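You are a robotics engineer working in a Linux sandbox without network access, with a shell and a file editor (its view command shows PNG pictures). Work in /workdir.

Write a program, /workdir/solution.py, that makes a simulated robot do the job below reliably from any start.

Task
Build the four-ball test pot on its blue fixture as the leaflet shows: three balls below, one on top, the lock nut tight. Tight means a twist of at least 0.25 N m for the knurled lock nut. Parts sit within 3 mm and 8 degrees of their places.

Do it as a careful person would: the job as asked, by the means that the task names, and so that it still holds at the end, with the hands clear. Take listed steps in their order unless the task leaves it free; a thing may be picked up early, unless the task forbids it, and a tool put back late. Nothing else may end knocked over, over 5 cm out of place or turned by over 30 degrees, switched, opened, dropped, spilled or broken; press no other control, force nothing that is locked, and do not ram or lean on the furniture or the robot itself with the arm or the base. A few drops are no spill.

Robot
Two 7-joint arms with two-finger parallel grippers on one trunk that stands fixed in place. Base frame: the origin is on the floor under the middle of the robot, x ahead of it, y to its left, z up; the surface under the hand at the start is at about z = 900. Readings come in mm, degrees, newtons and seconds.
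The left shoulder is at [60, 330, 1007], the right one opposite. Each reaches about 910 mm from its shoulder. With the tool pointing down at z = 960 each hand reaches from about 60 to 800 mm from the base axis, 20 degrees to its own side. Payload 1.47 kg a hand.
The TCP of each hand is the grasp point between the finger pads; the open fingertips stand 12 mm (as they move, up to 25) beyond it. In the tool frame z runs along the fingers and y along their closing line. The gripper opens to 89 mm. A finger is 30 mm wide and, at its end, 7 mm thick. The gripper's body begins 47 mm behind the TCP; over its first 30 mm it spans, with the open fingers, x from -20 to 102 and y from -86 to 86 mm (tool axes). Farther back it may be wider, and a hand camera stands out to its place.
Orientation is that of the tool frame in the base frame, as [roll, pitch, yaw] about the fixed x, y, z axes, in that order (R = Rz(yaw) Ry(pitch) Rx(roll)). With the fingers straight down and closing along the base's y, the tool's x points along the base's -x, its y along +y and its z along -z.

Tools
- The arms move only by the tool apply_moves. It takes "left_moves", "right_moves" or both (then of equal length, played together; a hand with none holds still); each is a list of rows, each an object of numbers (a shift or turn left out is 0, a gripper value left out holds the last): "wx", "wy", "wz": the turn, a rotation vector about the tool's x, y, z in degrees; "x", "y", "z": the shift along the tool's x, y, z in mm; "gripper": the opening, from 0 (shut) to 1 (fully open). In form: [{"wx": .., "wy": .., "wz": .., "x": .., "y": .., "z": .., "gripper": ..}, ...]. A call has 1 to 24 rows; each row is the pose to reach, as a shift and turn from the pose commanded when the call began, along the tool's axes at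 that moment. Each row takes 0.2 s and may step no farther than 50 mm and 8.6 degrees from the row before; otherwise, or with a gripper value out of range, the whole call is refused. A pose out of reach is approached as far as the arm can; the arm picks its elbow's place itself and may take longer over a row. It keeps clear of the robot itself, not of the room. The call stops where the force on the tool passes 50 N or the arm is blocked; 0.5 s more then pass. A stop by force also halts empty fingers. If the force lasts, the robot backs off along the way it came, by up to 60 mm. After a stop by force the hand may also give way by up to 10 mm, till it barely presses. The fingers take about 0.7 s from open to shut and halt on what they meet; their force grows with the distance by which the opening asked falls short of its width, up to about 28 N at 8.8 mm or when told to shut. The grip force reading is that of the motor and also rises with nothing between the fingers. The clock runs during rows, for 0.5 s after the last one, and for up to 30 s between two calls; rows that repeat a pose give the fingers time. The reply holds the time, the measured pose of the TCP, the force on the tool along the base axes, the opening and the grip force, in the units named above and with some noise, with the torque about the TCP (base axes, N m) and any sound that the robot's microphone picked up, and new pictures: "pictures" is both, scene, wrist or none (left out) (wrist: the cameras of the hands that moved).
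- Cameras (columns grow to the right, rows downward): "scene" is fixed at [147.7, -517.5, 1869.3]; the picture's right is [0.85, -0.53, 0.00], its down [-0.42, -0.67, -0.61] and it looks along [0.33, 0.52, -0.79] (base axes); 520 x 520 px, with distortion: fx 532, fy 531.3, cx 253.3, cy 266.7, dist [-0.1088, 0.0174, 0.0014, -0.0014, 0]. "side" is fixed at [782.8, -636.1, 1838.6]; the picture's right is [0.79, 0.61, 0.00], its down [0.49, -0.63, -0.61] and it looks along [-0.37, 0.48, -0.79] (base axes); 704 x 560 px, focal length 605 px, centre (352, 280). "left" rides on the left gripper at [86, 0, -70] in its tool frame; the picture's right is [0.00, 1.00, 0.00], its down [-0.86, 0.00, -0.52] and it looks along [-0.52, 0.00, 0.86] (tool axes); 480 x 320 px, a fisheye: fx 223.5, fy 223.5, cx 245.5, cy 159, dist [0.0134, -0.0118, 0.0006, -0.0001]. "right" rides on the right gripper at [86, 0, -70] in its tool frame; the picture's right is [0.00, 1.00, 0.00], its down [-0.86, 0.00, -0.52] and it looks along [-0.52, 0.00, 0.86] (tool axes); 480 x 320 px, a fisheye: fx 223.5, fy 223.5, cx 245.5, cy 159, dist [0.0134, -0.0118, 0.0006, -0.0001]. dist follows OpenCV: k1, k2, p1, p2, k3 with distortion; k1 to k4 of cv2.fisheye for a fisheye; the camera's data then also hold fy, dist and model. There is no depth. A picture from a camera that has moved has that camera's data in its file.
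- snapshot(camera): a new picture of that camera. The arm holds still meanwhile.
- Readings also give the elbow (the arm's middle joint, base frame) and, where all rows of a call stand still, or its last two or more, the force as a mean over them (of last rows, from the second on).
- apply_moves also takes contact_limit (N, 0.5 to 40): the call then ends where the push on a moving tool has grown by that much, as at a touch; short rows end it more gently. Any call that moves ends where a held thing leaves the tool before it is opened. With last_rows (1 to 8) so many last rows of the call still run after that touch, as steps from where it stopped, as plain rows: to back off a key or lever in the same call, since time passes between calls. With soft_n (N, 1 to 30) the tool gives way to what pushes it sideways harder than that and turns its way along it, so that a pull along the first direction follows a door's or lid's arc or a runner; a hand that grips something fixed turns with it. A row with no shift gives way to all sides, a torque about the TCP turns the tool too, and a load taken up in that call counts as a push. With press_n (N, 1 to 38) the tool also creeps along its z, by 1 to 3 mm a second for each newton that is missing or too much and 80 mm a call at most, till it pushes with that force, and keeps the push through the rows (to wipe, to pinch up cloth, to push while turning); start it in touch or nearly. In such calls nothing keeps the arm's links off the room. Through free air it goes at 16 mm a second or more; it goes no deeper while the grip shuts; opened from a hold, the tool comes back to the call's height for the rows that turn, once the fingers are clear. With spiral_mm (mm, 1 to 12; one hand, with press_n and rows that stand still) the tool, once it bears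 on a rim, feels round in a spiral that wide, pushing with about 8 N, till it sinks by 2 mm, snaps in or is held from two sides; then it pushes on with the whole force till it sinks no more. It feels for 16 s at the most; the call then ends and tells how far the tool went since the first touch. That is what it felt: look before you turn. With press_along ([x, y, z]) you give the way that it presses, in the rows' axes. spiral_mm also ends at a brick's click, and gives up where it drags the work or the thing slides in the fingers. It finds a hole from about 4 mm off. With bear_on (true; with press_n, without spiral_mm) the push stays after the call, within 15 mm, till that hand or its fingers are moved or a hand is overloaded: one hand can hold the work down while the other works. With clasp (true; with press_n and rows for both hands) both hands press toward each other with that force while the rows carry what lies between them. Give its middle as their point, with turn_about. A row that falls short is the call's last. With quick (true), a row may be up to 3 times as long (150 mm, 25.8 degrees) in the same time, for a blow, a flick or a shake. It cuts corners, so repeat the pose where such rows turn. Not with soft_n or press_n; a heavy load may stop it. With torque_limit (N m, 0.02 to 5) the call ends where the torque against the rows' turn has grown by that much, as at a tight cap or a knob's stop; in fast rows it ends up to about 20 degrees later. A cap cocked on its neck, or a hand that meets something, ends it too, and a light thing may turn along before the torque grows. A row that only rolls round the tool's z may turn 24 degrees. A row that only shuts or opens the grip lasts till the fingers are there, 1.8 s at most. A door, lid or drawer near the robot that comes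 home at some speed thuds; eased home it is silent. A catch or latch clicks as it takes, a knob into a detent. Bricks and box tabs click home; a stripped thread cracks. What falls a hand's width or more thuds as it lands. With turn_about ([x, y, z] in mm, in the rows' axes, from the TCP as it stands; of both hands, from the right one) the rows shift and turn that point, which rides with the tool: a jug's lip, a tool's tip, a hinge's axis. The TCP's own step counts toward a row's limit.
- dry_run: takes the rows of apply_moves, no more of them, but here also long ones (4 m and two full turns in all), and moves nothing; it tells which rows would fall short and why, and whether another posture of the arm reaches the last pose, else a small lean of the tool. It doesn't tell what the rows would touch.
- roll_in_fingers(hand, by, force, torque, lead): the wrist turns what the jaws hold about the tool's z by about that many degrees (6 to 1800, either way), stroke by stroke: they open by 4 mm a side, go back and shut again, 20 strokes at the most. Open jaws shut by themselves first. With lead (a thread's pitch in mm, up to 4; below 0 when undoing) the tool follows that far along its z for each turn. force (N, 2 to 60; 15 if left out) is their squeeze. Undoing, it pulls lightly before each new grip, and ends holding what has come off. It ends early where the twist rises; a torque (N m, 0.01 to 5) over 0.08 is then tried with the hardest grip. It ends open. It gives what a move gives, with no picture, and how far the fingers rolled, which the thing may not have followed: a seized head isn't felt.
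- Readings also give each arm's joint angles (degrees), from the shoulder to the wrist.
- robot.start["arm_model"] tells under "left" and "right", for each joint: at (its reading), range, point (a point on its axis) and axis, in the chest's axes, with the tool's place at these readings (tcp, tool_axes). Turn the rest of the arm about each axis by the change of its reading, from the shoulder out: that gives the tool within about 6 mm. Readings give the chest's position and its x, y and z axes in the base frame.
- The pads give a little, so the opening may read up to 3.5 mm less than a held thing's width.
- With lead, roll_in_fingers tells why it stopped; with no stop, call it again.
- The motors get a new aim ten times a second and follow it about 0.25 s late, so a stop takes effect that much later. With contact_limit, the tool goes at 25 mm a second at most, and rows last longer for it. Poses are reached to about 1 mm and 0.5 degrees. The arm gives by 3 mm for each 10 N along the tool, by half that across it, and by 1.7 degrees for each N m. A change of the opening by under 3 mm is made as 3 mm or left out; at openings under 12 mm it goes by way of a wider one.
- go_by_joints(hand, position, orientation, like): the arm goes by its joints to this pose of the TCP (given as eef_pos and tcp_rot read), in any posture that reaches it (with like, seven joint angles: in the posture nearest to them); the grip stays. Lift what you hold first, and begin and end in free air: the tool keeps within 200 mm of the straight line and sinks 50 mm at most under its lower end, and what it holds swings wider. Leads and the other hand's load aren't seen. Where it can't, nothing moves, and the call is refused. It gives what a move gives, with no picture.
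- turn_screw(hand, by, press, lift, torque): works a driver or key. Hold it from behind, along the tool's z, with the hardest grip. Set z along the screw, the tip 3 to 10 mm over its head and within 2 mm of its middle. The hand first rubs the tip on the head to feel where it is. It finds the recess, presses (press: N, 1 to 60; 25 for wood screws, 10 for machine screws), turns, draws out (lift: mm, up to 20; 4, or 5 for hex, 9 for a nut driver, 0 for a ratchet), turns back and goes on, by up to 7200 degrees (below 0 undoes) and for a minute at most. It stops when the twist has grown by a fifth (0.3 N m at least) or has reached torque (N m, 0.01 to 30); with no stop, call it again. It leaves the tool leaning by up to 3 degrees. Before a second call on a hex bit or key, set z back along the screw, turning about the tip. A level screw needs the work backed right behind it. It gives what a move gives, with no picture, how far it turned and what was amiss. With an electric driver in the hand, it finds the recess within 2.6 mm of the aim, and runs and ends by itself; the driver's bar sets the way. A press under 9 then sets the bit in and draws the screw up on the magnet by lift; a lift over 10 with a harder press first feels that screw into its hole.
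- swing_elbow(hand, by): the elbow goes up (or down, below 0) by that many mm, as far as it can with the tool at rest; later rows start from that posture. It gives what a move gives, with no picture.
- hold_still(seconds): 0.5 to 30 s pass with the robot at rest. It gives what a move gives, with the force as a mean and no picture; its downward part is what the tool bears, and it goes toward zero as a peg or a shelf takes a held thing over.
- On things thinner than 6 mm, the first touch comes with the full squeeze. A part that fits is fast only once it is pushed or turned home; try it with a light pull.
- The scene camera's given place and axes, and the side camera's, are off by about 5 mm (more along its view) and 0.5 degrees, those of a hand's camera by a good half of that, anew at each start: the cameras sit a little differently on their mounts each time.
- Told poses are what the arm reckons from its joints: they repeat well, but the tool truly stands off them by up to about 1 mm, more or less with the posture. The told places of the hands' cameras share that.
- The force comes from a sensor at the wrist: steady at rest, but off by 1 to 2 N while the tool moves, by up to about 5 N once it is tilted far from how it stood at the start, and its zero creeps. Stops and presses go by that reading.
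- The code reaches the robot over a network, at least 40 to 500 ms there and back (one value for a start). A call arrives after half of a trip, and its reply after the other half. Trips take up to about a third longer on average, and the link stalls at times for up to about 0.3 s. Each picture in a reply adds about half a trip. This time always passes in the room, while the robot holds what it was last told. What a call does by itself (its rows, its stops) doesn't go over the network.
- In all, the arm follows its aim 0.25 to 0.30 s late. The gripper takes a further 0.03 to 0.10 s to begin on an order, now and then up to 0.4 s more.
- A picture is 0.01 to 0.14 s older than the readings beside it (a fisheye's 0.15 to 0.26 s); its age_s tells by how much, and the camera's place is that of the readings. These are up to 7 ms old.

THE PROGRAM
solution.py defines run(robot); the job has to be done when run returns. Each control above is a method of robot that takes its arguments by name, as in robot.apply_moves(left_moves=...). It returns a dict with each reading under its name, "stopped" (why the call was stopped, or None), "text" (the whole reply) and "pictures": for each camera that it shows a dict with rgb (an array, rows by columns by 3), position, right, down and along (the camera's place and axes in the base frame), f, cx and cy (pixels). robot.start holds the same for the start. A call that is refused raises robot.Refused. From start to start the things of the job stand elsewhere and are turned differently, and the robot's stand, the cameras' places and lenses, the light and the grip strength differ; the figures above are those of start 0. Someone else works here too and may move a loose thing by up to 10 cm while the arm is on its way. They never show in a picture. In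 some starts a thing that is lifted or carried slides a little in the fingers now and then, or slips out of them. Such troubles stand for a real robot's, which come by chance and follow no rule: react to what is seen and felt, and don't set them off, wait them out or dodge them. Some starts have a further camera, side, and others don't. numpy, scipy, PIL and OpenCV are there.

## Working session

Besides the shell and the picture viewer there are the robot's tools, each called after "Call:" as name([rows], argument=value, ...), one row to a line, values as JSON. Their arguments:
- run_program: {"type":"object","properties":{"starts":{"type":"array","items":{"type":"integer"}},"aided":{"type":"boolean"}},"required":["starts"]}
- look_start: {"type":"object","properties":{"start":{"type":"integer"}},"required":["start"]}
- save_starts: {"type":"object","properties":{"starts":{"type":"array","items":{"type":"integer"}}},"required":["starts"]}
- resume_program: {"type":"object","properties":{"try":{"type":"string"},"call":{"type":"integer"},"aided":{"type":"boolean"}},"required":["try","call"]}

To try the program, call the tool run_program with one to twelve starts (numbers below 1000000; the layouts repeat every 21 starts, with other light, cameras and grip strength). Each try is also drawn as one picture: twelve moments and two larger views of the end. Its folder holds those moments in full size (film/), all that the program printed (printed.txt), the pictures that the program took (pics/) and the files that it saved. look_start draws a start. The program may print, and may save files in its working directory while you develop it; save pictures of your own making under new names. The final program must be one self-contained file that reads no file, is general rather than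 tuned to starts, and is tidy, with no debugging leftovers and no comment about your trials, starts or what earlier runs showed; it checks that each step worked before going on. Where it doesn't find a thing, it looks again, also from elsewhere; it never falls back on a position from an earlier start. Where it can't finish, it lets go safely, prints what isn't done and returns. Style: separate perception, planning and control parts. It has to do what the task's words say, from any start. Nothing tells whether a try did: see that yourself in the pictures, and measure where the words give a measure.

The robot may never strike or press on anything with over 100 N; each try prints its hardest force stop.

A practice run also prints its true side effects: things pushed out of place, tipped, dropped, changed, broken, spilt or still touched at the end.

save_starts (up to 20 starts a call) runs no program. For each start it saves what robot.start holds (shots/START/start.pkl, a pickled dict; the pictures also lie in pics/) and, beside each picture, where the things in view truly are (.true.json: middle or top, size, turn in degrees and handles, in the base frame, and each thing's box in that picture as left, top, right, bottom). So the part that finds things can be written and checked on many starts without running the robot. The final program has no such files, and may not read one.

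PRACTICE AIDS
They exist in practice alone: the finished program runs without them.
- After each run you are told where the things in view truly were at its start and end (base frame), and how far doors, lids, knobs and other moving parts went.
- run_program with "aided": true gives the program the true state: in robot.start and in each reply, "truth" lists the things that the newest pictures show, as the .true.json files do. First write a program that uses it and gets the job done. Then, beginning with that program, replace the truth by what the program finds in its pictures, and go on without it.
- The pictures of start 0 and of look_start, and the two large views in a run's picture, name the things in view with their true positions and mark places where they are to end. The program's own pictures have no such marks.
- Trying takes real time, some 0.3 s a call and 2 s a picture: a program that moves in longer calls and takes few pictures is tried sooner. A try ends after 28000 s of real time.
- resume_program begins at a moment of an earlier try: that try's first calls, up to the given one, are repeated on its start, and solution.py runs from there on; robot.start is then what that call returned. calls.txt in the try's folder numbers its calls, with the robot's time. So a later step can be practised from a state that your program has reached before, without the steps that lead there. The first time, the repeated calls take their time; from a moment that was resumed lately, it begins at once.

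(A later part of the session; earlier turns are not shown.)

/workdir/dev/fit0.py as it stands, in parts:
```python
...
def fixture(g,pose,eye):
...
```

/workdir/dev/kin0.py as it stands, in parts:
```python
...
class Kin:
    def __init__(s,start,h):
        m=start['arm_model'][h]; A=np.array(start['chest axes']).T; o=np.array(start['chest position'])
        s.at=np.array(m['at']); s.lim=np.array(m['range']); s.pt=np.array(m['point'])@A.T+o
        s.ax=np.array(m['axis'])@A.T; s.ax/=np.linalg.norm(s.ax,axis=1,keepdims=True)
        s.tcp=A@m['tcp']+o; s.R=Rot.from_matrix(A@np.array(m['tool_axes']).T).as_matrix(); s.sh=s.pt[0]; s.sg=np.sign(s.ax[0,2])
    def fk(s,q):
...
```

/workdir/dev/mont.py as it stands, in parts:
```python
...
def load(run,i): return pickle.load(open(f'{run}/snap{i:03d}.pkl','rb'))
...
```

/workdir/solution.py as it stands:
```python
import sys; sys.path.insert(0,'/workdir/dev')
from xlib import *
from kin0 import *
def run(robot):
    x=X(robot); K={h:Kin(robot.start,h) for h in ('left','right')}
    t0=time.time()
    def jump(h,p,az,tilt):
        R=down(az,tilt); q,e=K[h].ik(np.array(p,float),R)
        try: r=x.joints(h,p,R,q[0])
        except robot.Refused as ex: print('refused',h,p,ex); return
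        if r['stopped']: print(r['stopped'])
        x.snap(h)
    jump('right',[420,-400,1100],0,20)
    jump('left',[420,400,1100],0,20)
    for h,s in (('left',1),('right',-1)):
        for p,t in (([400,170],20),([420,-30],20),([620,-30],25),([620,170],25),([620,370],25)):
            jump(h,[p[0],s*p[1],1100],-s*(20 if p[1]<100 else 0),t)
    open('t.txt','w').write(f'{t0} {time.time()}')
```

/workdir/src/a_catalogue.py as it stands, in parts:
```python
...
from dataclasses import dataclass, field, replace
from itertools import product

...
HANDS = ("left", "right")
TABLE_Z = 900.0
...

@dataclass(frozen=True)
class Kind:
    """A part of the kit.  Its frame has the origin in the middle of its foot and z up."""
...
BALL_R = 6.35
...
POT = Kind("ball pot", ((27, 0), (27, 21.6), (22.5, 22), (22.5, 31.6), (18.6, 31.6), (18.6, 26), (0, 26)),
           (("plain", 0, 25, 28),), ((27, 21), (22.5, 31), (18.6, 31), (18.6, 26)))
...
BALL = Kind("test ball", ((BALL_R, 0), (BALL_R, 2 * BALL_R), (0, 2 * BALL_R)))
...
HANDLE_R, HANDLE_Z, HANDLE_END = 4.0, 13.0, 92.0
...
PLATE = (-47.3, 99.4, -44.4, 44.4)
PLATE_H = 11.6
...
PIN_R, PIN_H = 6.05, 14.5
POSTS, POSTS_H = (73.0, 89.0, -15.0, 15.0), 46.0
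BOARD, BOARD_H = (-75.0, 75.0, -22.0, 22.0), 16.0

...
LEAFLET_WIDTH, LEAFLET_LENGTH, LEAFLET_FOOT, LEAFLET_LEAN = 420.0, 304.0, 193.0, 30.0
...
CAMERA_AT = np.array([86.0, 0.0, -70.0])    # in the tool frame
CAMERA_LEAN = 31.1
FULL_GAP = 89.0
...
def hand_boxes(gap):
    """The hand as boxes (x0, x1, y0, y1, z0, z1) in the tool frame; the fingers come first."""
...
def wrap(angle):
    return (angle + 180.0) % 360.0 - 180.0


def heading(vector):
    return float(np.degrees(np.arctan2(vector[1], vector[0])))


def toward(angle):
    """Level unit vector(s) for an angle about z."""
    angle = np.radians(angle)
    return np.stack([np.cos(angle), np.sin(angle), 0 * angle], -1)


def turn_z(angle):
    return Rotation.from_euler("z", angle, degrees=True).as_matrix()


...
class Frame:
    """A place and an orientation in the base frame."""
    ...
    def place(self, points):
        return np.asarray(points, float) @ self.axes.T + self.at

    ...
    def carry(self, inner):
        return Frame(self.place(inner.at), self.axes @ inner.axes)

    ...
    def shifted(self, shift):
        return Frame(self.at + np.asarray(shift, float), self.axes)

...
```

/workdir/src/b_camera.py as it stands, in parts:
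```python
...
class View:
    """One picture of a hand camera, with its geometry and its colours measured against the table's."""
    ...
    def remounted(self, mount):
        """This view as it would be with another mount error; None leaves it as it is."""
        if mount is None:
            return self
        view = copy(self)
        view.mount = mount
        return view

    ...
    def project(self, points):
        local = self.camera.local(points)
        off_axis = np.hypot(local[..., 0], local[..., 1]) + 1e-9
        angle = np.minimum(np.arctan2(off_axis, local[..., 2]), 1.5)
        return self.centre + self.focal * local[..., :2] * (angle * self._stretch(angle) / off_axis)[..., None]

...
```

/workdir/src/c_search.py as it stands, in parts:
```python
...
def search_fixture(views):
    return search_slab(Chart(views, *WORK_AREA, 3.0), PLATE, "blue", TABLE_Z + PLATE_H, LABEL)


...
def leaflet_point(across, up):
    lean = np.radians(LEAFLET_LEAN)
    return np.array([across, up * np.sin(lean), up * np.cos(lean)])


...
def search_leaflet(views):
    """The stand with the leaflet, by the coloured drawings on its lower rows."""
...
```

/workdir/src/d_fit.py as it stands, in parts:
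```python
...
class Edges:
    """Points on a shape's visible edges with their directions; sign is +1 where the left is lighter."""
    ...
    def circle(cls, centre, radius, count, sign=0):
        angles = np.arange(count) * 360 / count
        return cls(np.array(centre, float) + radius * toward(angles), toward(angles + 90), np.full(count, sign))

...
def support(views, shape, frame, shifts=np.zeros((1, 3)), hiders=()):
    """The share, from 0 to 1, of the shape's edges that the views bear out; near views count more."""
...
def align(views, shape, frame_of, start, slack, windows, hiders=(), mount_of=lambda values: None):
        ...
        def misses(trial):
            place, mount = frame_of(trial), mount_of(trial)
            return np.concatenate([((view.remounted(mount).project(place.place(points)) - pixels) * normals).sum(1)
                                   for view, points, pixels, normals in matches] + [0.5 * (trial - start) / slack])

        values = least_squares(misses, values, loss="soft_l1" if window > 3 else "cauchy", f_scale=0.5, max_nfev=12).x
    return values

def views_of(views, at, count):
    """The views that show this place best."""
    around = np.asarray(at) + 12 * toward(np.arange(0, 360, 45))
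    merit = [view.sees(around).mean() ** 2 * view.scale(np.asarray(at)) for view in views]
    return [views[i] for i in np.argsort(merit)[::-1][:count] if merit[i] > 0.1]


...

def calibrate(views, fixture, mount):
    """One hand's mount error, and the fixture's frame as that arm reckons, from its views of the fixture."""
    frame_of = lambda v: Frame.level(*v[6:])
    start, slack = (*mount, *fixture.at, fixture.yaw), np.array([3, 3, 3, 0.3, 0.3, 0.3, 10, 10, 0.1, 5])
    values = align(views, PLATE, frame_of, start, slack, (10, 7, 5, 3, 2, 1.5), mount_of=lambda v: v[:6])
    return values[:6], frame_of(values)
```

View /workdir/v/a.png

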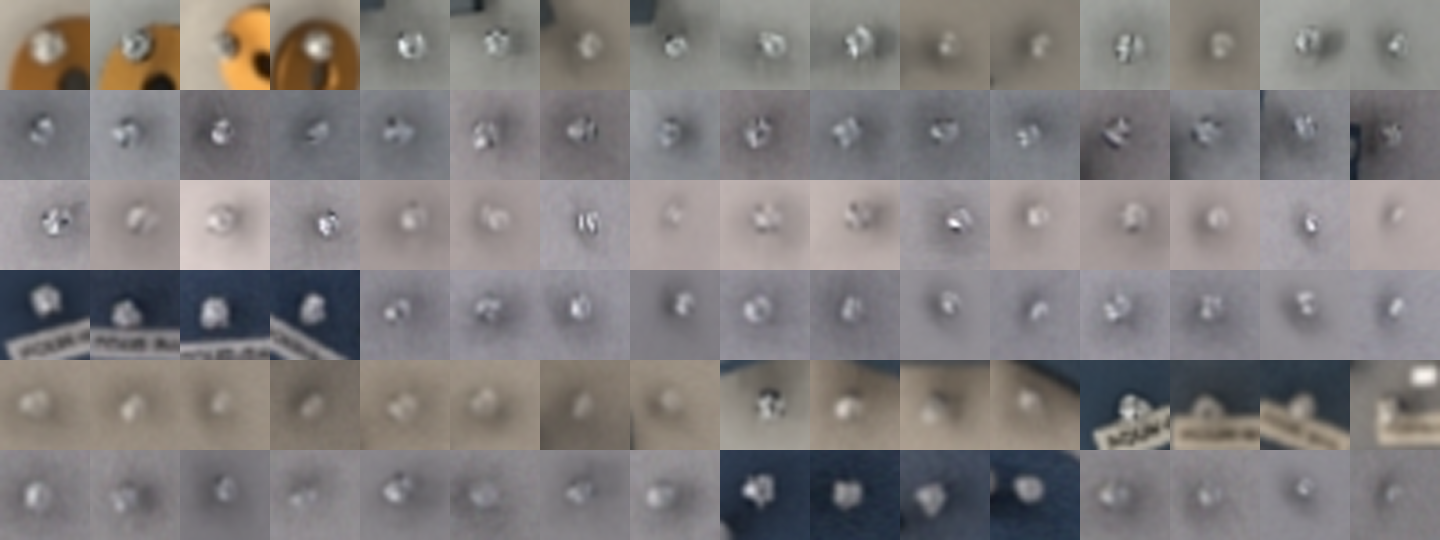

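```bash
cd /workdir; cat > src/f_plan.py <<'E'

# ======================================================================================
# Planning
# ======================================================================================

class Trouble(Exception):
    """A step went otherwise than planned; the job may look again and retry."""


def hand_frame(at, azimuth, lean=0.0):
    """The tool pointing down with its camera side toward azimuth, and its fingers leaning that way."""
    lean_turn = Rotation.from_euler("y", lean, degrees=True).as_matrix()
    return Frame(np.array(at, float), turn_z(azimuth) @ np.diag([1.0, -1.0, -1.0]) @ lean_turn)


def hand_angles(tool):
    """The azimuth and lean of a tool frame."""
    azimuth = heading(tool.axes[:, 1]) + 90
    return azimuth, float(np.degrees(np.arctan2(tool.axes[:, 2] @ toward(azimuth), -tool.axes[2, 2])))


class Kinematics:
    """One arm's joints, from the model that the robot gives."""

    MAX_TWIST = 150.0       # how far the camera side may turn from pointing away from the shoulder
    LEAST_BEND = 35.0       # of the elbow

    def __init__(self, start, hand):
        model = start["arm_model"][hand]
        chest = Frame(np.array(start["chest position"], float), np.array(start["chest axes"], float).T)
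        self.rest, self.limits = np.array(model["at"]), np.array(model["range"])
        self.points, self.axes = chest.place(model["point"]), np.array(model["axis"]) @ chest.axes.T
        self.axes /= np.linalg.norm(self.axes, axis=1, keepdims=True)
        self.tcp = chest.place(model["tcp"])
        self.tool_axes = Rotation.from_matrix(chest.axes @ np.array(model["tool_axes"]).T).as_matrix()
        self.shoulder, self.sense = self.points[0], np.sign(self.axes[0, 2])

    def outward(self, at):
        return heading(np.asarray(at)[:2] - self.shoulder[:2])

    def twist(self, tool):
        return wrap(hand_angles(tool)[0] - self.outward(tool.at))

    def forward(self, joints):
        """For rows of joint angles: TCPs, tool axes, and a point and the direction of each joint's axis."""
        turn, shift = np.tile(np.eye(3), (len(joints), 1, 1)), np.zeros((len(joints), 3))
        points, axes = [], []
        for i in range(7):
            points.append(turn @ self.points[i] + shift)
            axes.append(turn @ self.axes[i])
            turn = turn @ Rotation.from_rotvec(np.outer(joints[:, i] - self.rest[i], self.axes[i]), degrees=True).as_matrix()
            shift = points[-1] - turn @ self.points[i]
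        return turn @ self.tcp + shift, turn @ self.tool_axes, np.stack(points, 1), np.stack(axes, 1)

    def inverse(self, tools):
        """Elbow-up joint angles for these tool frames, and which of them are reached."""
        at, axes = np.array([tool.at for tool in tools]), np.array([tool.axes for tool in tools])
        twists = np.array([self.twist(tool) for tool in tools])
        joints = np.tile([0, 15, 0, 90, 0, 70, 0.0], (len(tools), 1))
        joints[:, 0], joints[:, 6] = [self.sense * self.outward(p) for p in at], -self.sense * twists
        for step in range(32):
            tcp, turned, points, pivots = self.forward(joints)
            miss = np.hstack([(at - tcp) / 300, Rotation.from_matrix(axes @ turned.transpose(0, 2, 1)).as_rotvec()])
            effect = np.concatenate([np.cross(pivots, tcp[:, None] - points) / 300, pivots], 2)
            upright = np.diag([0, 0, 3e-3, 0, 1e-3, 0, 0]) * (step < 22)
            change = np.linalg.solve(effect @ effect.transpose(0, 2, 1) + upright + 1e-3 * np.eye(7),
                                     effect @ miss[..., None] - (np.radians(joints) @ upright)[..., None])
            joints = np.clip(joints + np.clip(np.degrees(change[..., 0]), -15, 15), *(self.limits + (6, -6)).T)
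            joints[:, 3] = np.clip(joints[:, 3], self.LEAST_BEND, 158)
        return joints, (np.linalg.norm(miss, axis=1) < 1e-3) & (np.abs(twists) <= self.MAX_TWIST) & (joints[:, 5] > 8)

    def between(self, start, goal, pace=40.0, turn_pace=8.0):
        """Tool frames along the straight way, turning the way round that the wrist allows."""
        (_, lean0), (_, lean1) = hand_angles(start), hand_angles(goal)
        azimuth0, azimuth1 = (self.outward(tool.at) + self.twist(tool) for tool in (start, goal))
        if abs(wrap(azimuth1 - azimuth0)) < 15:
            azimuth1 = azimuth0 + wrap(azimuth1 - azimuth0)
        count = max(np.linalg.norm(goal.at - start.at) / pace, np.hypot(azimuth1 - azimuth0, lean1 - lean0) / turn_pace)
        return [hand_frame(start.at + share * (goal.at - start.at), azimuth0 + share * (azimuth1 - azimuth0),
                           lean0 + share * (lean1 - lean0))
                for share in np.linspace(0, 1, int(np.ceil(max(count, 1))) + 1)[1:]]

    def swing(self, joints0, joints1):
        """Tool frames along the way that the joints take from one posture to another."""
        count = int(np.abs(np.subtract(joints1, joints0))[:6].max() / 1.5 + abs(joints1[6] - joints0[6]) / 12) + 2
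        tcp, axes, _, _ = self.forward(np.linspace(joints0, joints1, count))
        return [Frame(at, turned) for at, turned in zip(tcp, axes)]


def box_distance(points, frame, box):
    low, high = np.array(box[0::2]), np.array(box[1::2])
    beyond = np.abs(frame.local(points) - (low + high) / 2) - (high - low) / 2
    return np.linalg.norm(np.maximum(beyond, 0), axis=-1) + np.minimum(beyond.max(-1), 0)


def cylinder_distance(points, frame, radius, height):
    local = frame.local(points)
    out, over = np.hypot(local[..., 0], local[..., 1]) - radius, np.abs(local[..., 2] - height / 2) - height / 2
    return np.hypot(np.maximum(out, 0), np.maximum(over, 0)) + np.minimum(np.maximum(out, over), 0)


def leaflet_distance(points, frame):
    """Never more than the true distance to the wedge that the leaflet's stand fills."""
    x, y, z = np.moveaxis(frame.local(points), -1, 0)
    top, lean = leaflet_point(0, LEAFLET_LENGTH), np.radians(LEAFLET_LEAN)
    front, side = z * np.sin(lean) - y * np.cos(lean), np.abs(x) - LEAFLET_WIDTH / 2
    section = np.maximum.reduce([front, z - top[2], y - LEAFLET_FOOT])
    return np.hypot(np.maximum(section, 0), np.maximum(side, 0)) + np.minimum(np.maximum(section, side), 0)


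@dataclass(eq=False)
class Item:
    """A part and where it was last seen."""
    kind: Kind
    frame: Frame

    def distance(self, points):
        if self.kind is BALL:
            return np.linalg.norm(points - self.frame.place((0, 0, BALL_R)), axis=-1) - BALL_R
        rims = {r: z for r, z in self.kind.outline[1:4:2] if r > 0}
        parts = [cylinder_distance(points, self.frame, r, z + 0.4) for r, z in rims.items()]
        if self.kind is POT:
            handle = (20, HANDLE_END, -HANDLE_R, HANDLE_R, 0, HANDLE_Z + HANDLE_R)
            parts.append(box_distance(points, self.frame, handle))
        return np.minimum.reduce(parts)


@dataclass
class Scene:
    """What is known of the table."""
    fixture: Frame = None
    leaflet: Frame = None
    board: Frame = None
    loose: list = field(default_factory=list)
    built: list = field(default_factory=list)

    def distance(self, points, skip=()):
        """From each point to the nearest thing on the table, the table itself aside."""
        parts = [item.distance(points) for item in self.loose + self.built if item not in skip]
        if self.fixture:
            parts += [box_distance(points, self.fixture, (*PLATE, 0, PLATE_H + 0.4)),
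                      box_distance(points, self.fixture, (*POSTS, 0, POSTS_H)),
                      cylinder_distance(points, self.fixture, PIN_R, PLATE_H + PIN_H + 1)]
        if self.board:
            parts += [box_distance(points, self.board, (*BOARD, 0, BOARD_PLATE_H)),
                      box_distance(points, self.board, (*BOARD_SEATS, 0, BOARD_H))]
        if self.leaflet:
            parts.append(leaflet_distance(points, self.leaflet) - 4)
        return np.minimum.reduce(parts + [np.full(points.shape[:-1], 500.0)])

    def in_sight(self, eye, target):
        """Whether nothing tall stands between."""
        way = np.linspace(eye, target + (0, 0, 8), 40)
        way = way[np.linalg.norm(way[:, :2] - target[:2], axis=1) > 32]
        return not len(way) or self.distance(way).min() > 3


def box_skin(box, spacing):
    grids = [np.linspace(a, b, int(np.ceil((b - a) / spacing)) + 1) for a, b in zip(box[0::2], box[1::2])]
    points = np.array(list(product(*grids)))
    return points[np.any((points == box[0::2]) | (points == box[1::2]), axis=1)]


@lru_cache(maxsize=None)
def hand_skin(gap):
    """Points on the hand in the tool frame, and the room that each needs beyond the asked margin."""
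    skins = [box_skin(box, 5 if i < 2 else 10 if i < 8 else 24) for i, box in enumerate(hand_boxes(gap))]
    return np.vstack(skins), np.concatenate([np.full(len(skin), 0 if i < 4 else 5) for i, skin in enumerate(skins)])


@dataclass
class Load:
    """A part in the fingers; hold is its frame in the tool frame."""
    kind: Kind
    hold: Frame

    def skin(self):
        points = [Edges.circle((0, 0, z), r, 16).points for r, z in self.kind.outline[:2]]
        if self.kind is POT:
            points.append(Edges.line((20, 0, HANDLE_Z - HANDLE_R), (HANDLE_END + 10, 0, HANDLE_Z - HANDLE_R), 12).points)
        return self.hold.place(np.vstack(points))

    def tool_for(self, frame):
        """The tool frame that brings the part to this frame."""
        return frame.carry(self.hold.inverse())


def clearance(scene, tools, gap, load=None, skip=(), table=True):
    """For each tool frame, the least room between the hand with its load and the things on the table."""
    points, extra = hand_skin(round(gap))
    if load:
        skin = load.skin()
        points, extra = np.vstack([points, skin]), np.concatenate([extra, np.zeros(len(skin))])
    placed = np.array([tool.place(points) for tool in tools])
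    room = scene.distance(placed, skip)
    if table:
        room = np.minimum(room, placed[..., 2] - TABLE_Z)
    return (room - extra).min(1)


def arm_is_clear(scene, kinematics, joints):
    """For rows of joint angles: whether wrist and forearm keep off the leaflet."""
    _, _, points, _ = kinematics.forward(joints)
    return scene.distance(np.linspace(points[:, 5], points[:, 3], 8)).min(0) > 70


def first_feasible(scene, kinematics, tools, gap, margin, wanted=lambda tool: True):
    """The first of these tool frames that the arm reaches with room to spare, or None."""
    for first in range(0, len(tools), 60):
        batch = tools[first:first + 60]
        joints, reached = kinematics.inverse(batch)
        for tool, good in zip(batch, reached & arm_is_clear(scene, kinematics, joints)):
            if good and wanted(tool) and clearance(scene, [tool], gap)[0] > margin:
                return tool
    return None


def plan_view(scene, kinematics, target, azimuth, distance, floor, strict=1.0):
    """A tool frame from which the open hand's camera sees the target, from about above and this far away.

    The camera side points toward azimuth as nearly as strict asks; the TCP stays above floor.
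    """
    options = []
    for turn, lean, down, side, far in product((0, -25, 25, -50, 50, -90, 90), (0, 15, 30, 45), (-20, -5, 8),
                                               (0, -20, 20), (1, 1.25, 1.6, 2)):
        tool = hand_frame((0, 0, 0), azimuth + turn, lean)
        ray = tool.axes @ Rotation.from_euler("xy", (side, -CAMERA_LEAN - down), degrees=True).apply((0, 0, 1))
        tool = tool.shifted(target - far * distance * ray - tool.axes @ CAMERA_AT)
        slant = np.degrees(np.arccos(-ray[2]))
        if tool.at[2] >= floor:
            options.append((strict * abs(turn) + 100 * (far - 1) + slant + 0.3 * abs(side) + 0.5 * lean, tool))
    tools = [tool for _, tool in sorted(options, key=lambda option: option[0])]
    return first_feasible(scene, kinematics, tools, FULL_GAP, 20, lambda tool: scene.in_sight(tool.place(CAMERA_AT), target))


def plan_route(scene, kinematics, start, joints, goal, gap, load=None):
    """Legs (tool frame, joint angles or None for a straight line) from start to goal, as low as is safe."""
    ends = clearance(scene, [start, goal], gap, load)
    far = start.distance(goal) > 90 or Rotation.from_matrix(start.axes.T @ goal.axes).magnitude() > np.radians(25)
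    by_joints = far and load is None

    def backed_off(tool, height, pull):
        rise = max(height - tool.at[2], 0)
        return tool.shifted(np.array([0, 0, rise]) - pull * max(rise, 40) * toward(kinematics.outward(tool.at)))

    def line_is_free(a, b, need):
        tools = kinematics.between(a, b, 12.0)
        return clearance(scene, tools, gap, load).min() >= need and kinematics.inverse(tools[::3] + [b])[1].all()

    lowest, highest = sorted((start.at[2], goal.at[2]))
    heights = [lowest] + [highest + lift for lift in (0, 20, 45, 80, 130, 200, 270)]
    for height, pull0, pull1 in sorted(product(heights, (0, 0.6, 2), (0, 0.6, 2)), key=lambda way: way[0] + 70 * sum(way[1:])):
        up, over = backed_off(start, height, pull0), backed_off(goal, height, pull1)
        need = 22 if by_joints else 12 if far else min(8, ends.min() - 1)
        (_, posture), reached = kinematics.inverse([up, over])
        if not reached[1] or not (reached[0] or np.allclose(up.at, start.at)):
            continue
        if by_joints:
            before = joints if np.allclose(up.at, start.at) else posture_near(kinematics, joints, up)
            if clearance(scene, kinematics.swing(before, posture), gap).min() < need:
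                continue
        elif not line_is_free(up, over, need):
            continue
        legs = [(start, up, min(8, ends[0] - 1)), (over, goal, min(8, ends[1] - 1))]
        if all(np.allclose(a.at, b.at) or line_is_free(a, b, room) for a, b, room in legs):
            route = [(up, None)] if not np.allclose(up.at, start.at) else []
            route.append((over, posture if by_joints else None))
            return route + ([(goal, None)] if not np.allclose(over.at, goal.at) else [])
    raise Trouble("no free way for the hand")


def posture_near(kinematics, joints, tool):
    """About the posture that the arm has after going straight from these joint angles to the tool frame."""
    joints = np.array([joints], float)
    for _ in range(12):
        tcp, turned, points, pivots = kinematics.forward(joints)
        miss = np.hstack([(tool.at - tcp[0]) / 300, Rotation.from_matrix(tool.axes @ turned[0].T).as_rotvec()])
        effect = np.hstack([np.cross(pivots[0], tcp[0] - points[0]) / 300, pivots[0]])
        joints += np.degrees(np.linalg.solve(effect @ effect.T + 1e-3 * np.eye(7), effect @ miss)).clip(-8, 8)
    return joints[0]

E
cat > src/h_control.py <<'E'

# ======================================================================================
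# Control
# ======================================================================================

class Arm:
    """One arm with its gripper and camera; the only place where the robot is called."""

    def __init__(self, robot, hand):
        self.robot, self.hand = robot, hand
        self.kinematics = Kinematics(robot.start, hand)
        self.mount = np.zeros(6)
        self.load = None
        self.axes = None
        self._read(robot.start)

    def _read(self, reply):
        """Keeps the readings.  The arm ignores very small turns, so rows go by the orientation last asked."""
        reading = lambda name: reply[f"{self.hand}_{name}"]
        measured = Rotation.from_euler("xyz", reading("tcp_rot"), degrees=True)
        self.tool = Frame(np.array(reading("eef_pos"), float), measured.as_matrix())
        if self.axes is None or (measured.inv() * Rotation.from_matrix(self.axes)).magnitude() > np.radians(0.8):
            self.axes = self.tool.axes
        self.gap, self.joints = reading("finger_gap"), np.array(reading("joint angles"))
        self.force, self.moment = np.array(reading("wrist_force")), np.array(reading("moment"))
        return reply

    def _call(self, name, **arguments):
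        try:
            return self._read(getattr(self.robot, name)(**arguments))
        except self.robot.Refused as refusal:
            raise Trouble(f"{name} was refused: {refusal}") from None

    def _rows(self, rows, **options):
        return self._call("apply_moves", **{f"{self.hand}_moves": rows}, **options)

    @property
    def aim(self):
        return Frame(self.tool.at, self.axes)

    def follow(self, tools, gap=None, **options):
        """Goes through these tool frames; tells whether something stopped the hand."""
        while tools:
            aim, rows = self.aim, []
            for tool in tools[:20]:
                turn = Rotation.from_matrix(aim.axes.T @ tool.axes).as_rotvec(degrees=True)
                rows.append(dict(zip(("x", "y", "z", "wx", "wy", "wz"), map(float, (*aim.local(tool.at), *turn)))))
            if gap is not None:
                rows[0]["gripper"] = float(np.clip(gap / FULL_GAP, 0, 1))
            self.axes, tools = tools[len(rows) - 1].axes, tools[len(rows):]
            if self._rows(rows, **options)["stopped"]:
                return True
        return False

    def line(self, goal, pace=40.0, gap=None):
        """A straight move through free air."""
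        if self.follow(self.kinematics.between(self.aim, goal, pace), gap):
            raise Trouble("the hand was stopped on its way")
        if np.linalg.norm(self.tool.at - goal.at) > 4:
            raise Trouble("the hand fell short")

    def feel(self, goal, limit=3.0, pace=3.0):
        """A slow straight move that ends at a touch; tells whether it touched."""
        return self.follow(self.kinematics.between(self.aim, goal, pace), contact_limit=limit)

    def swing(self, goal, posture):
        """A move by the joints, which also brings the elbow back up."""
        orientation = Rotation.from_matrix(goal.axes).as_euler("xyz", degrees=True)
        self.axes = goal.axes
        reply = self._call("go_by_joints", hand=self.hand, position=goal.at.tolist(), orientation=orientation.tolist(),
                           like=posture.tolist())
        if reply["stopped"]:
            raise Trouble("the hand was stopped on its way")

    def travel(self, scene, goal):
        for tool, posture in plan_route(scene, self.kinematics, self.aim, self.joints, goal, self.gap, self.load):
            if posture is None:
                self.line(tool, 30.0 if self.load else 45.0)
            else:
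                self.swing(tool, posture)

    def set_gap(self, gap):
        self._rows([{"gripper": float(np.clip(gap / FULL_GAP, 0, 1))}])

    def look(self):
        picture = self._call("snapshot", camera=self.hand)["pictures"][self.hand]
        return View(picture, self.hand, self.tool, self.gap, self.mount)

E
python3 - <<'E'
s=open('/workdir/src/a_catalogue.py').read()
s=s.replace("from itertools","from functools import lru_cache\nfrom itertools")
s=s.replace("BOARD, BOARD_H = (-75.0, 75.0, -22.0, 22.0), 16.0","BOARD, BOARD_PLATE_H = (-75.0, 75.0, -22.0, 22.0), 9.0\nBOARD_SEATS, BOARD_H = (-61.0, 61.0, -7.0, 7.0), 16.0")
s=s.replace("@dataclass\nclass Frame","@dataclass(eq=False)\nclass Frame")
open('/workdir/src/a_catalogue.py','w').write(s)
s=open('/workdir/src/d_fit.py').read()
s=s.replace("np.array([3, 3, 3, 0.3, 0.3, 0.3, 10, 10, 0.1, 5])","np.array([3, 3, 3, 0.3, 0.3, 0.3, 10, 10, 0.3, 5]) / 8")
s=s.replace("(*mount, *fixture.at, fixture.yaw)","(*np.zeros(6), *fixture.at, fixture.yaw)").replace("def calibrate(views, fixture, mount)","def calibrate(views, fixture)")
s=s.replace("+ [0.5 * (trial - start) / slack])","+ [0.5 * (trial - start) / slack])")
s=s.replace('''            return np.concatenate([((view.remounted(mount).project(place.place(points)) - pixels) * normals).sum(1)
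                                   for view, points, pixels, normals in matches] + [0.5 * (trial - start) / slack])

        values = least_squares(misses, values, loss="soft_l1" if window > 3 else "cauchy", f_scale=0.5, max_nfev=12).x
''','''            off = np.concatenate([((view.remounted(mount).project(place.place(points)) - pixels) * normals).sum(1)
                                  for view, points, pixels, normals in matches] + [[]])
            soft = max(0.5, window / 5)
            return np.concatenate([soft * np.sign(off) * np.sqrt(np.log1p((off / soft) ** 2)), 0.5 * (trial - start) / slack])

        values = least_squares(misses, values, max_nfev=12).x
''')
open('/workdir/src/d_fit.py','w').write(s)
E
cat > dev/rec.py <<'E'
# development recorder: wraps the robot, logs calls and keeps pictures with their readings
import pickle,time
class Rec:
    def __init__(s,robot):
        s._r=robot; s.start=robot.start; s.Refused=robot.Refused; s.n=0; s.calls=0; s.truth=robot.start.get('truth'); s.log=open('log.txt','w'); s.tag=''
        pickle.dump(robot.start,open('start.pkl','wb'))
    def __getattr__(s,name):
        f=getattr(s._r,name)
        def call(**kw):
            try: r=f(**kw)
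            except s.Refused as e:
                s.log.write(f'REFUSED {name} {e}\n'); s.log.flush(); raise
            s.calls+=1; s.last=r
            h=kw.get('hand') or kw.get('camera') or ('left' if 'left_moves' in kw else 'right')
            if h not in('left','right'): h='left'
            if r.get('truth'): s.truth=r['truth']
            opts={k:v for k,v in kw.items() if k not in('left_moves','right_moves','hand','camera','like','orientation','position')}
            rows=kw.get(h+'_moves'); note=''
            if rows: note=f"{len(rows)}x"+str({k:round(v,2) for k,v in rows[-1].items() if abs(v)>.005 or k=='gripper'})
            if name=='snapshot':
                d=dict(r['pictures'][kw['camera']]); d.update(cam=kw['camera'],tcp=r[h+'_eef_pos'],rot=r[h+'_tcp_rot'],gap=r[h+'_finger_gap'],truth=r.get('truth'),tag=s.tag,joints=r[h+'_joint angles'])
                pickle.dump(d,open(f'snap{s.n:03d}.pkl','wb')); note=f'#{s.n}'; s.n+=1
            extra={k:v for k,v in r.items() if k not in('text','stopped','clock','truth','pictures') and not k.startswith(('left_','right_','chest')) and 'joints allow' not in k}
            s.log.write(f"{s.calls} {r.get('clock')} {name[:5]} {h[0]} {note} {opts or ''} > {r.get(h+'_eef_pos')} {r.get(h+'_tcp_rot')} g{r.get(h+'_finger_gap')} gf{r.get(h+'_grip_force')} F{r.get(h+'_wrist_force')} M{r.get(h+'_moment')} {r.get('stopped') or ''} {extra or ''} q{[round(a) for a in r.get(h+'_joint angles',[])]}\n"); s.log.flush()
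            return r
        return call
E
cat > dev/x_survey.py <<'E'
from rec import Rec
def run(robot):
    robot=Rec(robot); arms={h:Arm(robot,h) for h in HANDS}; scene=Scene(); side={'left':1,'right':-1}
    views=[View(robot.start['pictures'][h],h,arms[h].tool,arms[h].gap,arms[h].mount) for h in HANDS]
    def park(h): arms[h].travel(scene,hand_frame((300,450*side[h],1150),0))
    park('right'); fx={}
    for h in HANDS:
        a=arms[h]; s=side[h]; robot.tag='survey'
        for x,y,az,lean in ((420,330,0,20),(420,80,0,20),(600,60,0,35),(600,320,0,35)):
            a.travel(scene,hand_frame((x,s*y,1110),az,lean)); views.append(a.look())
        t=time.time(); sf,scene.fixture=search_fixture(views); sl,L=search_leaflet(views); print(h,'fixture',sf,scene.fixture.at,'leaflet',sl,L.place([0,96.5,0]),L.yaw,time.time()-t)
        if sl>0.42: scene.leaflet=L
        c=scene.fixture.place((26,0,12)); out=a.kinematics.outward(c); robot.tag='cal'
        for turn in (-110*s,0,110*s):
            t=time.time(); tool=plan_view(scene,a.kinematics,c,out+turn,170,990); print('  view',tool.at,np.round(hand_angles(tool)),round(a.kinematics.twist(tool)),round(time.time()-t,1))
            a.travel(scene,tool); views.append(a.look())
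        vs=views_of([v for v in views if v.hand==h],c,7); a.mount[:],fx[h]=calibrate(vs,scene.fixture); print('  cal',len(vs),a.mount,fx[h].at,fx[h].yaw,support(vs,PLATE,fx[h]))
        robot.tag='far'
        for y in (100,350):
            tool=plan_view(scene,a.kinematics,np.array([800,s*y,900.]),0,280,1040)
            if tool: print('  far',tool.at,np.round(hand_angles(tool))); a.travel(scene,tool); views.append(a.look())
        robot.tag='ball'
        for t in list(robot.truth):
            c=np.array(t['centre'])
            if t['name']=='steel test ball' and (c[1]>-100)==(h=='left'):
                tool=plan_view(scene,a.kinematics,c,a.kinematics.outward(c),150,990,0.3); a.travel(scene,tool); a.look()
        park(h)
E
cat > dev/use.sh <<'E'
#!/bin/bash
# use.sh FILE: development solution = src + FILE
cd /workdir; { cat src/*.py; echo "import sys,time; sys.path.insert(0,'/workdir/dev'); np.set_printoptions(suppress=True,linewidth=200,precision=2)"; cat "$1"; } > solution.py; python3 -m py_compile solution.py
E
chmod +x dev/use.sh; dev/use.sh dev/x_survey.py
```

```text
(no output)
```

Call:
run_program(starts=[4,11,17,0], aided=true)

```text
start 4: the program crashed; ended at 7 s after 3 calls; force stops 0; side effects: none; picture: runs/008_start4/film.png
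truly, at the start (base frame, mm): bronze thrust disc middle [496.0, -51.0, 904.0], turned -6.0 degrees; steel ball pot middle [725.0, 135.0, 916.0], turned 34.0 degrees; black ball cup middle [581.0, 21.0, 906.0], turned 27.0 degrees; steel test ball middle [620.0, -398.0, 906.0], turned -19.0 degrees; steel test ball middle [554.0, -422.0, 906.0], turned 46.0 degrees; brass clamp ring middle [798.0, -178.0, 905.0], turned 179.0 degrees; black ball chuck middle [426.0, -246.0, 923.0], turned 78.0 degrees; green splash collar middle [687.0, -353.0, 906.0], turned -41.0 degrees; knurled lock nut middle [496.0, -177.0, 918.0], turned 50.0 degrees; ball board middle [590.0, -300.0, 908.0], turned -90.0 degrees
truly, at the end (base frame, mm): bronze thrust disc middle [496.0, -51.0, 904.0], turned -6.0 degrees; steel ball pot middle [725.0, 135.0, 916.0], turned 34.0 degrees; black ball cup middle [581.0, 21.0, 906.0], turned 27.0 degrees; steel test ball middle [620.0, -398.0, 906.0], turned -19.0 degrees; steel test ball middle [628.0, -51.0, 906.0], turned 57.0 degrees; steel test ball middle [554.0, -422.0, 906.0], turned 46.0 degrees; steel test ball middle [668.0, -117.0, 918.0], turned 159.0 degrees; brass clamp ring middle [798.0, -178.0, 905.0], turned 179.0 degrees; black ball chuck middle [426.0, -246.0, 923.0], turned 78.0 degrees; green splash collar middle [687.0, -353.0, 906.0], turned -41.0 degrees; knurled lock nut middle [496.0, -177.0, 918.0], turned 50.0 degrees; pressure gauge middle [595.0, 480.0, 930.0], turned -90.0 degrees; copper gasket middle [595.0, 538.0, 917.0], turned -90.0 degrees; peg board middle [595.0, 550.0, 911.0], turned -90.0 degrees; steel vessel head middle [710.0, 540.0, 925.0], turned -96.0 degrees; ball board middle [590.0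, -300.0, 908.0], turned -90.0 degrees
Traceback (most recent call last):
  File "solution.py", line 1043, in run
    a.travel(scene,hand_frame((x,s*y,1110),az,lean)); views.append(a.look())
                                                                   ~~~~~~^^
  File "solution.py", line 1030, in look
    picture = self._call("snapshot", camera=self.hand)["pictures"][self.hand]
              ~~~~~~~~~~^^^^^^^^^^^^^^^^^^^^^^^^^^^^^^
  File "solution.py", line 974, in _call
    return self._read(getattr(self.robot, name)(**arguments))
                      ~~~~~~~~~~~~~~~~~~~~~~~~~^^^^^^^^^^^^^
  File "/workdir/dev/rec.py", line 21, in call
    d=dict(r['pictures'][kw['camera']]); d.update(cam=kw['camera'],tcp=r[h+'_eef_pos'],rot=r[h+'_tcp_rot'],gap=r[h+'_finger_gap'],truth=r.get('truth'),tag=s.tag,joints=r[h+'_joint angles'])
                                                                       ~^^^^^^^^^^^^^^
KeyError: 'left_eef_pos'

start 11: the program crashed; ended at 7 s after 3 calls; force stops 0; side effects: none; picture: runs/008_start11/film.png
truly, at the start (base frame, mm): bronze thrust disc middle [665.0, 4.0, 904.0], turned 20.0 degrees; steel ball pot middle [619.0, 484.0, 916.0], turned 40.0 degrees; black ball cup middle [629.0, 268.0, 906.0], turned -35.0 degrees; steel test ball middle [476.0, -183.0, 906.0], turned 162.0 degrees; steel test ball middle [671.0, -134.0, 906.0], turned 12.0 degrees; steel test ball middle [547.0, 237.0, 906.0], turned -121.0 degrees; steel test ball middle [560.0, -30.0, 906.0], turned -139.0 degrees; brass clamp ring middle [434.0, 246.0, 905.0], turned 172.0 degrees; black ball chuck middle [491.0, 85.0, 923.0], turned -172.0 degrees; green splash collar middle [766.0, 0.0, 906.0], turned -11.0 degrees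; knurled lock nut middle [846.0, -17.0, 918.0], turned 89.0 degrees; ball board middle [490.0, -50.0, 908.0], turned -90.0 degrees
truly, at the end (base frame, mm): bronze thrust disc middle [665.0, 4.0, 904.0], turned 20.0 degrees; steel ball pot middle [619.0, 484.0, 916.0], turned 40.0 degrees; black ball cup middle [629.0, 268.0, 906.0], turned -35.0 degrees; steel test ball middle [476.0, -183.0, 906.0], turned 162.0 degrees; steel test ball middle [671.0, -134.0, 906.0], turned 12.0 degrees; steel test ball middle [547.0, 237.0, 906.0], turned -121.0 degrees; steel test ball middle [560.0, -30.0, 906.0], turned -139.0 degrees; brass clamp ring middle [434.0, 246.0, 905.0], turned 172.0 degrees; black ball chuck middle [491.0, 85.0, 923.0], turned -172.0 degrees; green splash collar middle [766.0, 0.0, 906.0], turned -11.0 degrees; knurled lock nut middle [846.0, -17.0, 918.0], turned 89.0 degrees; leaflet middle [827.0, 275.0, 1033.0], turned -91.0 degrees; ball board middle [490.0, -50.0, 908.0], turned -90.0 degrees; pressure gauge middle [495.0, 730.0, 930.0], turned -90.0 degrees
Traceback (most recent call last):
  File "solution.py", line 1043, in run
    a.travel(scene,hand_frame((x,s*y,1110),az,lean)); views.append(a.look())
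                                                                   ~~~~~~^^
  File "solution.py", line 1030, in look
    picture = self._call("snapshot", camera=self.hand)["pictures"][self.hand]
              ~~~~~~~~~~^^^^^^^^^^^^^^^^^^^^^^^^^^^^^^
  File "solution.py", line 974, in _call
    return self._read(getattr(self.robot, name)(**arguments))
                      ~~~~~~~~~~~~~~~~~~~~~~~~~^^^^^^^^^^^^^
  File "/workdir/dev/rec.py", line 21, in call
    d=dict(r['pictures'][kw['camera']]); d.update(cam=kw['camera'],tcp=r[h+'_eef_pos'],rot=r[h+'_tcp_rot'],gap=r[h+'_finger_gap'],truth=r.get('truth'),tag=s.tag,joints=r[h+'_joint angles'])
                                                                       ~^^^^^^^^^^^^^^
KeyError: 'left_eef_pos'

start 17: the program crashed; ended at 7 s after 3 calls; force stops 0; side effects: none; picture: runs/008_start17/film.png
truly, at the start (base frame, mm): bronze thrust disc middle [583.0, -229.0, 904.0], turned 27.0 degrees; steel ball pot middle [686.0, -32.0, 916.0], turned 118.0 degrees; black ball cup middle [475.0, -39.0, 906.0], turned -168.0 degrees; steel test ball middle [422.0, -94.0, 906.0], turned 176.0 degrees; steel test ball middle [398.0, -64.0, 906.0], turned -47.0 degrees; steel test ball middle [707.0, -154.0, 906.0], turned 2.0 degrees; steel test ball middle [450.0, -227.0, 906.0], turned -16.0 degrees; brass clamp ring middle [411.0, -381.0, 905.0], turned -131.0 degrees; black ball chuck middle [663.0, -163.0, 923.0], turned 137.0 degrees; green splash collar middle [619.0, -327.0, 906.0], turned -91.0 degrees; knurled lock nut middle [756.0, -401.0, 918.0], turned -84.0 degrees; ball board middle [385.0, -195.0, 908.0], turned -52.0 degrees
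truly, at the end (base frame, mm): bronze thrust disc middle [583.0, -229.0, 904.0], turned 27.0 degrees; steel ball pot middle [686.0, -32.0, 916.0], turned 118.0 degrees; black ball cup middle [475.0, -39.0, 906.0], turned -168.0 degrees; steel test ball middle [422.0, -94.0, 906.0], turned 176.0 degrees; steel test ball middle [398.0, -64.0, 906.0], turned -47.0 degrees; steel test ball middle [707.0, -154.0, 906.0], turned 2.0 degrees; steel test ball middle [450.0, -227.0, 906.0], turned -16.0 degrees; brass clamp ring middle [411.0, -381.0, 905.0], turned -131.0 degrees; black ball chuck middle [663.0, -163.0, 923.0], turned 137.0 degrees; green splash collar middle [619.0, -327.0, 906.0], turned -91.0 degrees; knurled lock nut middle [756.0, -401.0, 918.0], turned -84.0 degrees; pressure gauge middle [495.0, 530.0, 930.0], turned -90.0 degrees; copper gasket middle [495.0, 588.0, 917.0], turned -90.0 degrees; peg board middle [495.0, 600.0, 911.0], turned -90.0 degrees; ball board middle [385.0, -195.0, 908.0], turned -52.0 degrees; steel vessel head middle [610.0, 590.0, 925.0], turned -96.0 degrees
Traceback (most recent call last):
  File "solution.py", line 1043, in run
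    a.travel(scene,hand_frame((x,s*y,1110),az,lean)); views.append(a.look())
                                                                   ~~~~~~^^
  File "solution.py", line 1030, in look
    picture = self._call("snapshot", camera=self.hand)["pictures"][self.hand]
              ~~~~~~~~~~^^^^^^^^^^^^^^^^^^^^^^^^^^^^^^
  File "solution.py", line 974, in _call
    return self._read(getattr(self.robot, name)(**arguments))
                      ~~~~~~~~~~~~~~~~~~~~~~~~~^^^^^^^^^^^^^
  File "/workdir/dev/rec.py", line 21, in call
    d=dict(r['pictures'][kw['camera']]); d.update(cam=kw['camera'],tcp=r[h+'_eef_pos'],rot=r[h+'_tcp_rot'],gap=r[h+'_finger_gap'],truth=r.get('truth'),tag=s.tag,joints=r[h+'_joint angles'])
                                                                       ~^^^^^^^^^^^^^^
KeyError: 'left_eef_pos'

start 0: the program crashed; ended at 8 s after 3 calls; force stops 0; side effects: none; picture: runs/008_start0/film.png
truly, at the start (base frame, mm): bronze thrust disc middle [427.0, 156.0, 904.0], turned -104.0 degrees; steel ball pot middle [562.0, 274.0, 916.0], turned 142.0 degrees; black ball cup middle [500.0, 159.0, 906.0], turned -74.0 degrees; steel test ball middle [545.0, -282.0, 906.0], turned 102.0 degrees; steel test ball middle [442.0, 166.0, 915.0], turned -57.0 degrees; steel test ball middle [456.0, -235.0, 906.0], turned 167.0 degrees; steel test ball middle [603.0, -230.0, 906.0], turned 18.0 degrees; brass clamp ring middle [662.0, -93.0, 905.0], turned 142.0 degrees; black ball chuck middle [548.0, -223.0, 923.0], turned 54.0 degrees; green splash collar middle [821.0, -130.0, 906.0], turned 126.0 degrees; knurled lock nut middle [444.0, 19.0, 918.0], turned 23.0 degrees; ball board middle [490.0, -150.0, 908.0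], turned -90.0 degrees
truly, at the end (base frame, mm): bronze thrust disc middle [427.0, 156.0, 904.0], turned -104.0 degrees; steel ball pot middle [562.0, 274.0, 916.0], turned 142.0 degrees; black ball cup middle [500.0, 159.0, 906.0], turned -74.0 degrees; steel test ball middle [545.0, -282.0, 906.0], turned 102.0 degrees; steel test ball middle [442.0, 166.0, 915.0], turned -57.0 degrees; steel test ball middle [456.0, -235.0, 906.0], turned 167.0 degrees; steel test ball middle [603.0, -230.0, 906.0], turned 18.0 degrees; brass clamp ring middle [662.0, -93.0, 905.0], turned 142.0 degrees; black ball chuck middle [548.0, -223.0, 923.0], turned 54.0 degrees; green splash collar middle [821.0, -130.0, 906.0], turned 126.0 degrees; knurled lock nut middle [444.0, 19.0, 918.0], turned 23.0 degrees; pressure gauge middle [495.0, 630.0, 930.0], turned -90.0 degrees; leaflet middle [783.0, 181.0, 1033.0], turned -86.0 degrees; peg board middle [495.0, 700.0, 911.0], turned -90.0 degrees; ball board middle [490.0, -150.0, 908.0], turned -90.0 degrees
Traceback (most recent call last):
  File "solution.py", line 1043, in run
    a.travel(scene,hand_frame((x,s*y,1110),az,lean)); views.append(a.look())
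                                                                   ~~~~~~^^
  File "solution.py", line 1030, in look
    picture = self._call("snapshot", camera=self.hand)["pictures"][self.hand]
              ~~~~~~~~~~^^^^^^^^^^^^^^^^^^^^^^^^^^^^^^
  File "solution.py", line 974, in _call
    return self._read(getattr(self.robot, name)(**arguments))
                      ~~~~~~~~~~~~~~~~~~~~~~~~~^^^^^^^^^^^^^
  File "/workdir/dev/rec.py", line 21, in call
    d=dict(r['pictures'][kw['camera']]); d.update(cam=kw['camera'],tcp=r[h+'_eef_pos'],rot=r[h+'_tcp_rot'],gap=r[h+'_finger_gap'],truth=r.get('truth'),tag=s.tag,joints=r[h+'_joint angles'])
                                                                       ~^^^^^^^^^^^^^^
KeyError: 'left_eef_pos'
```

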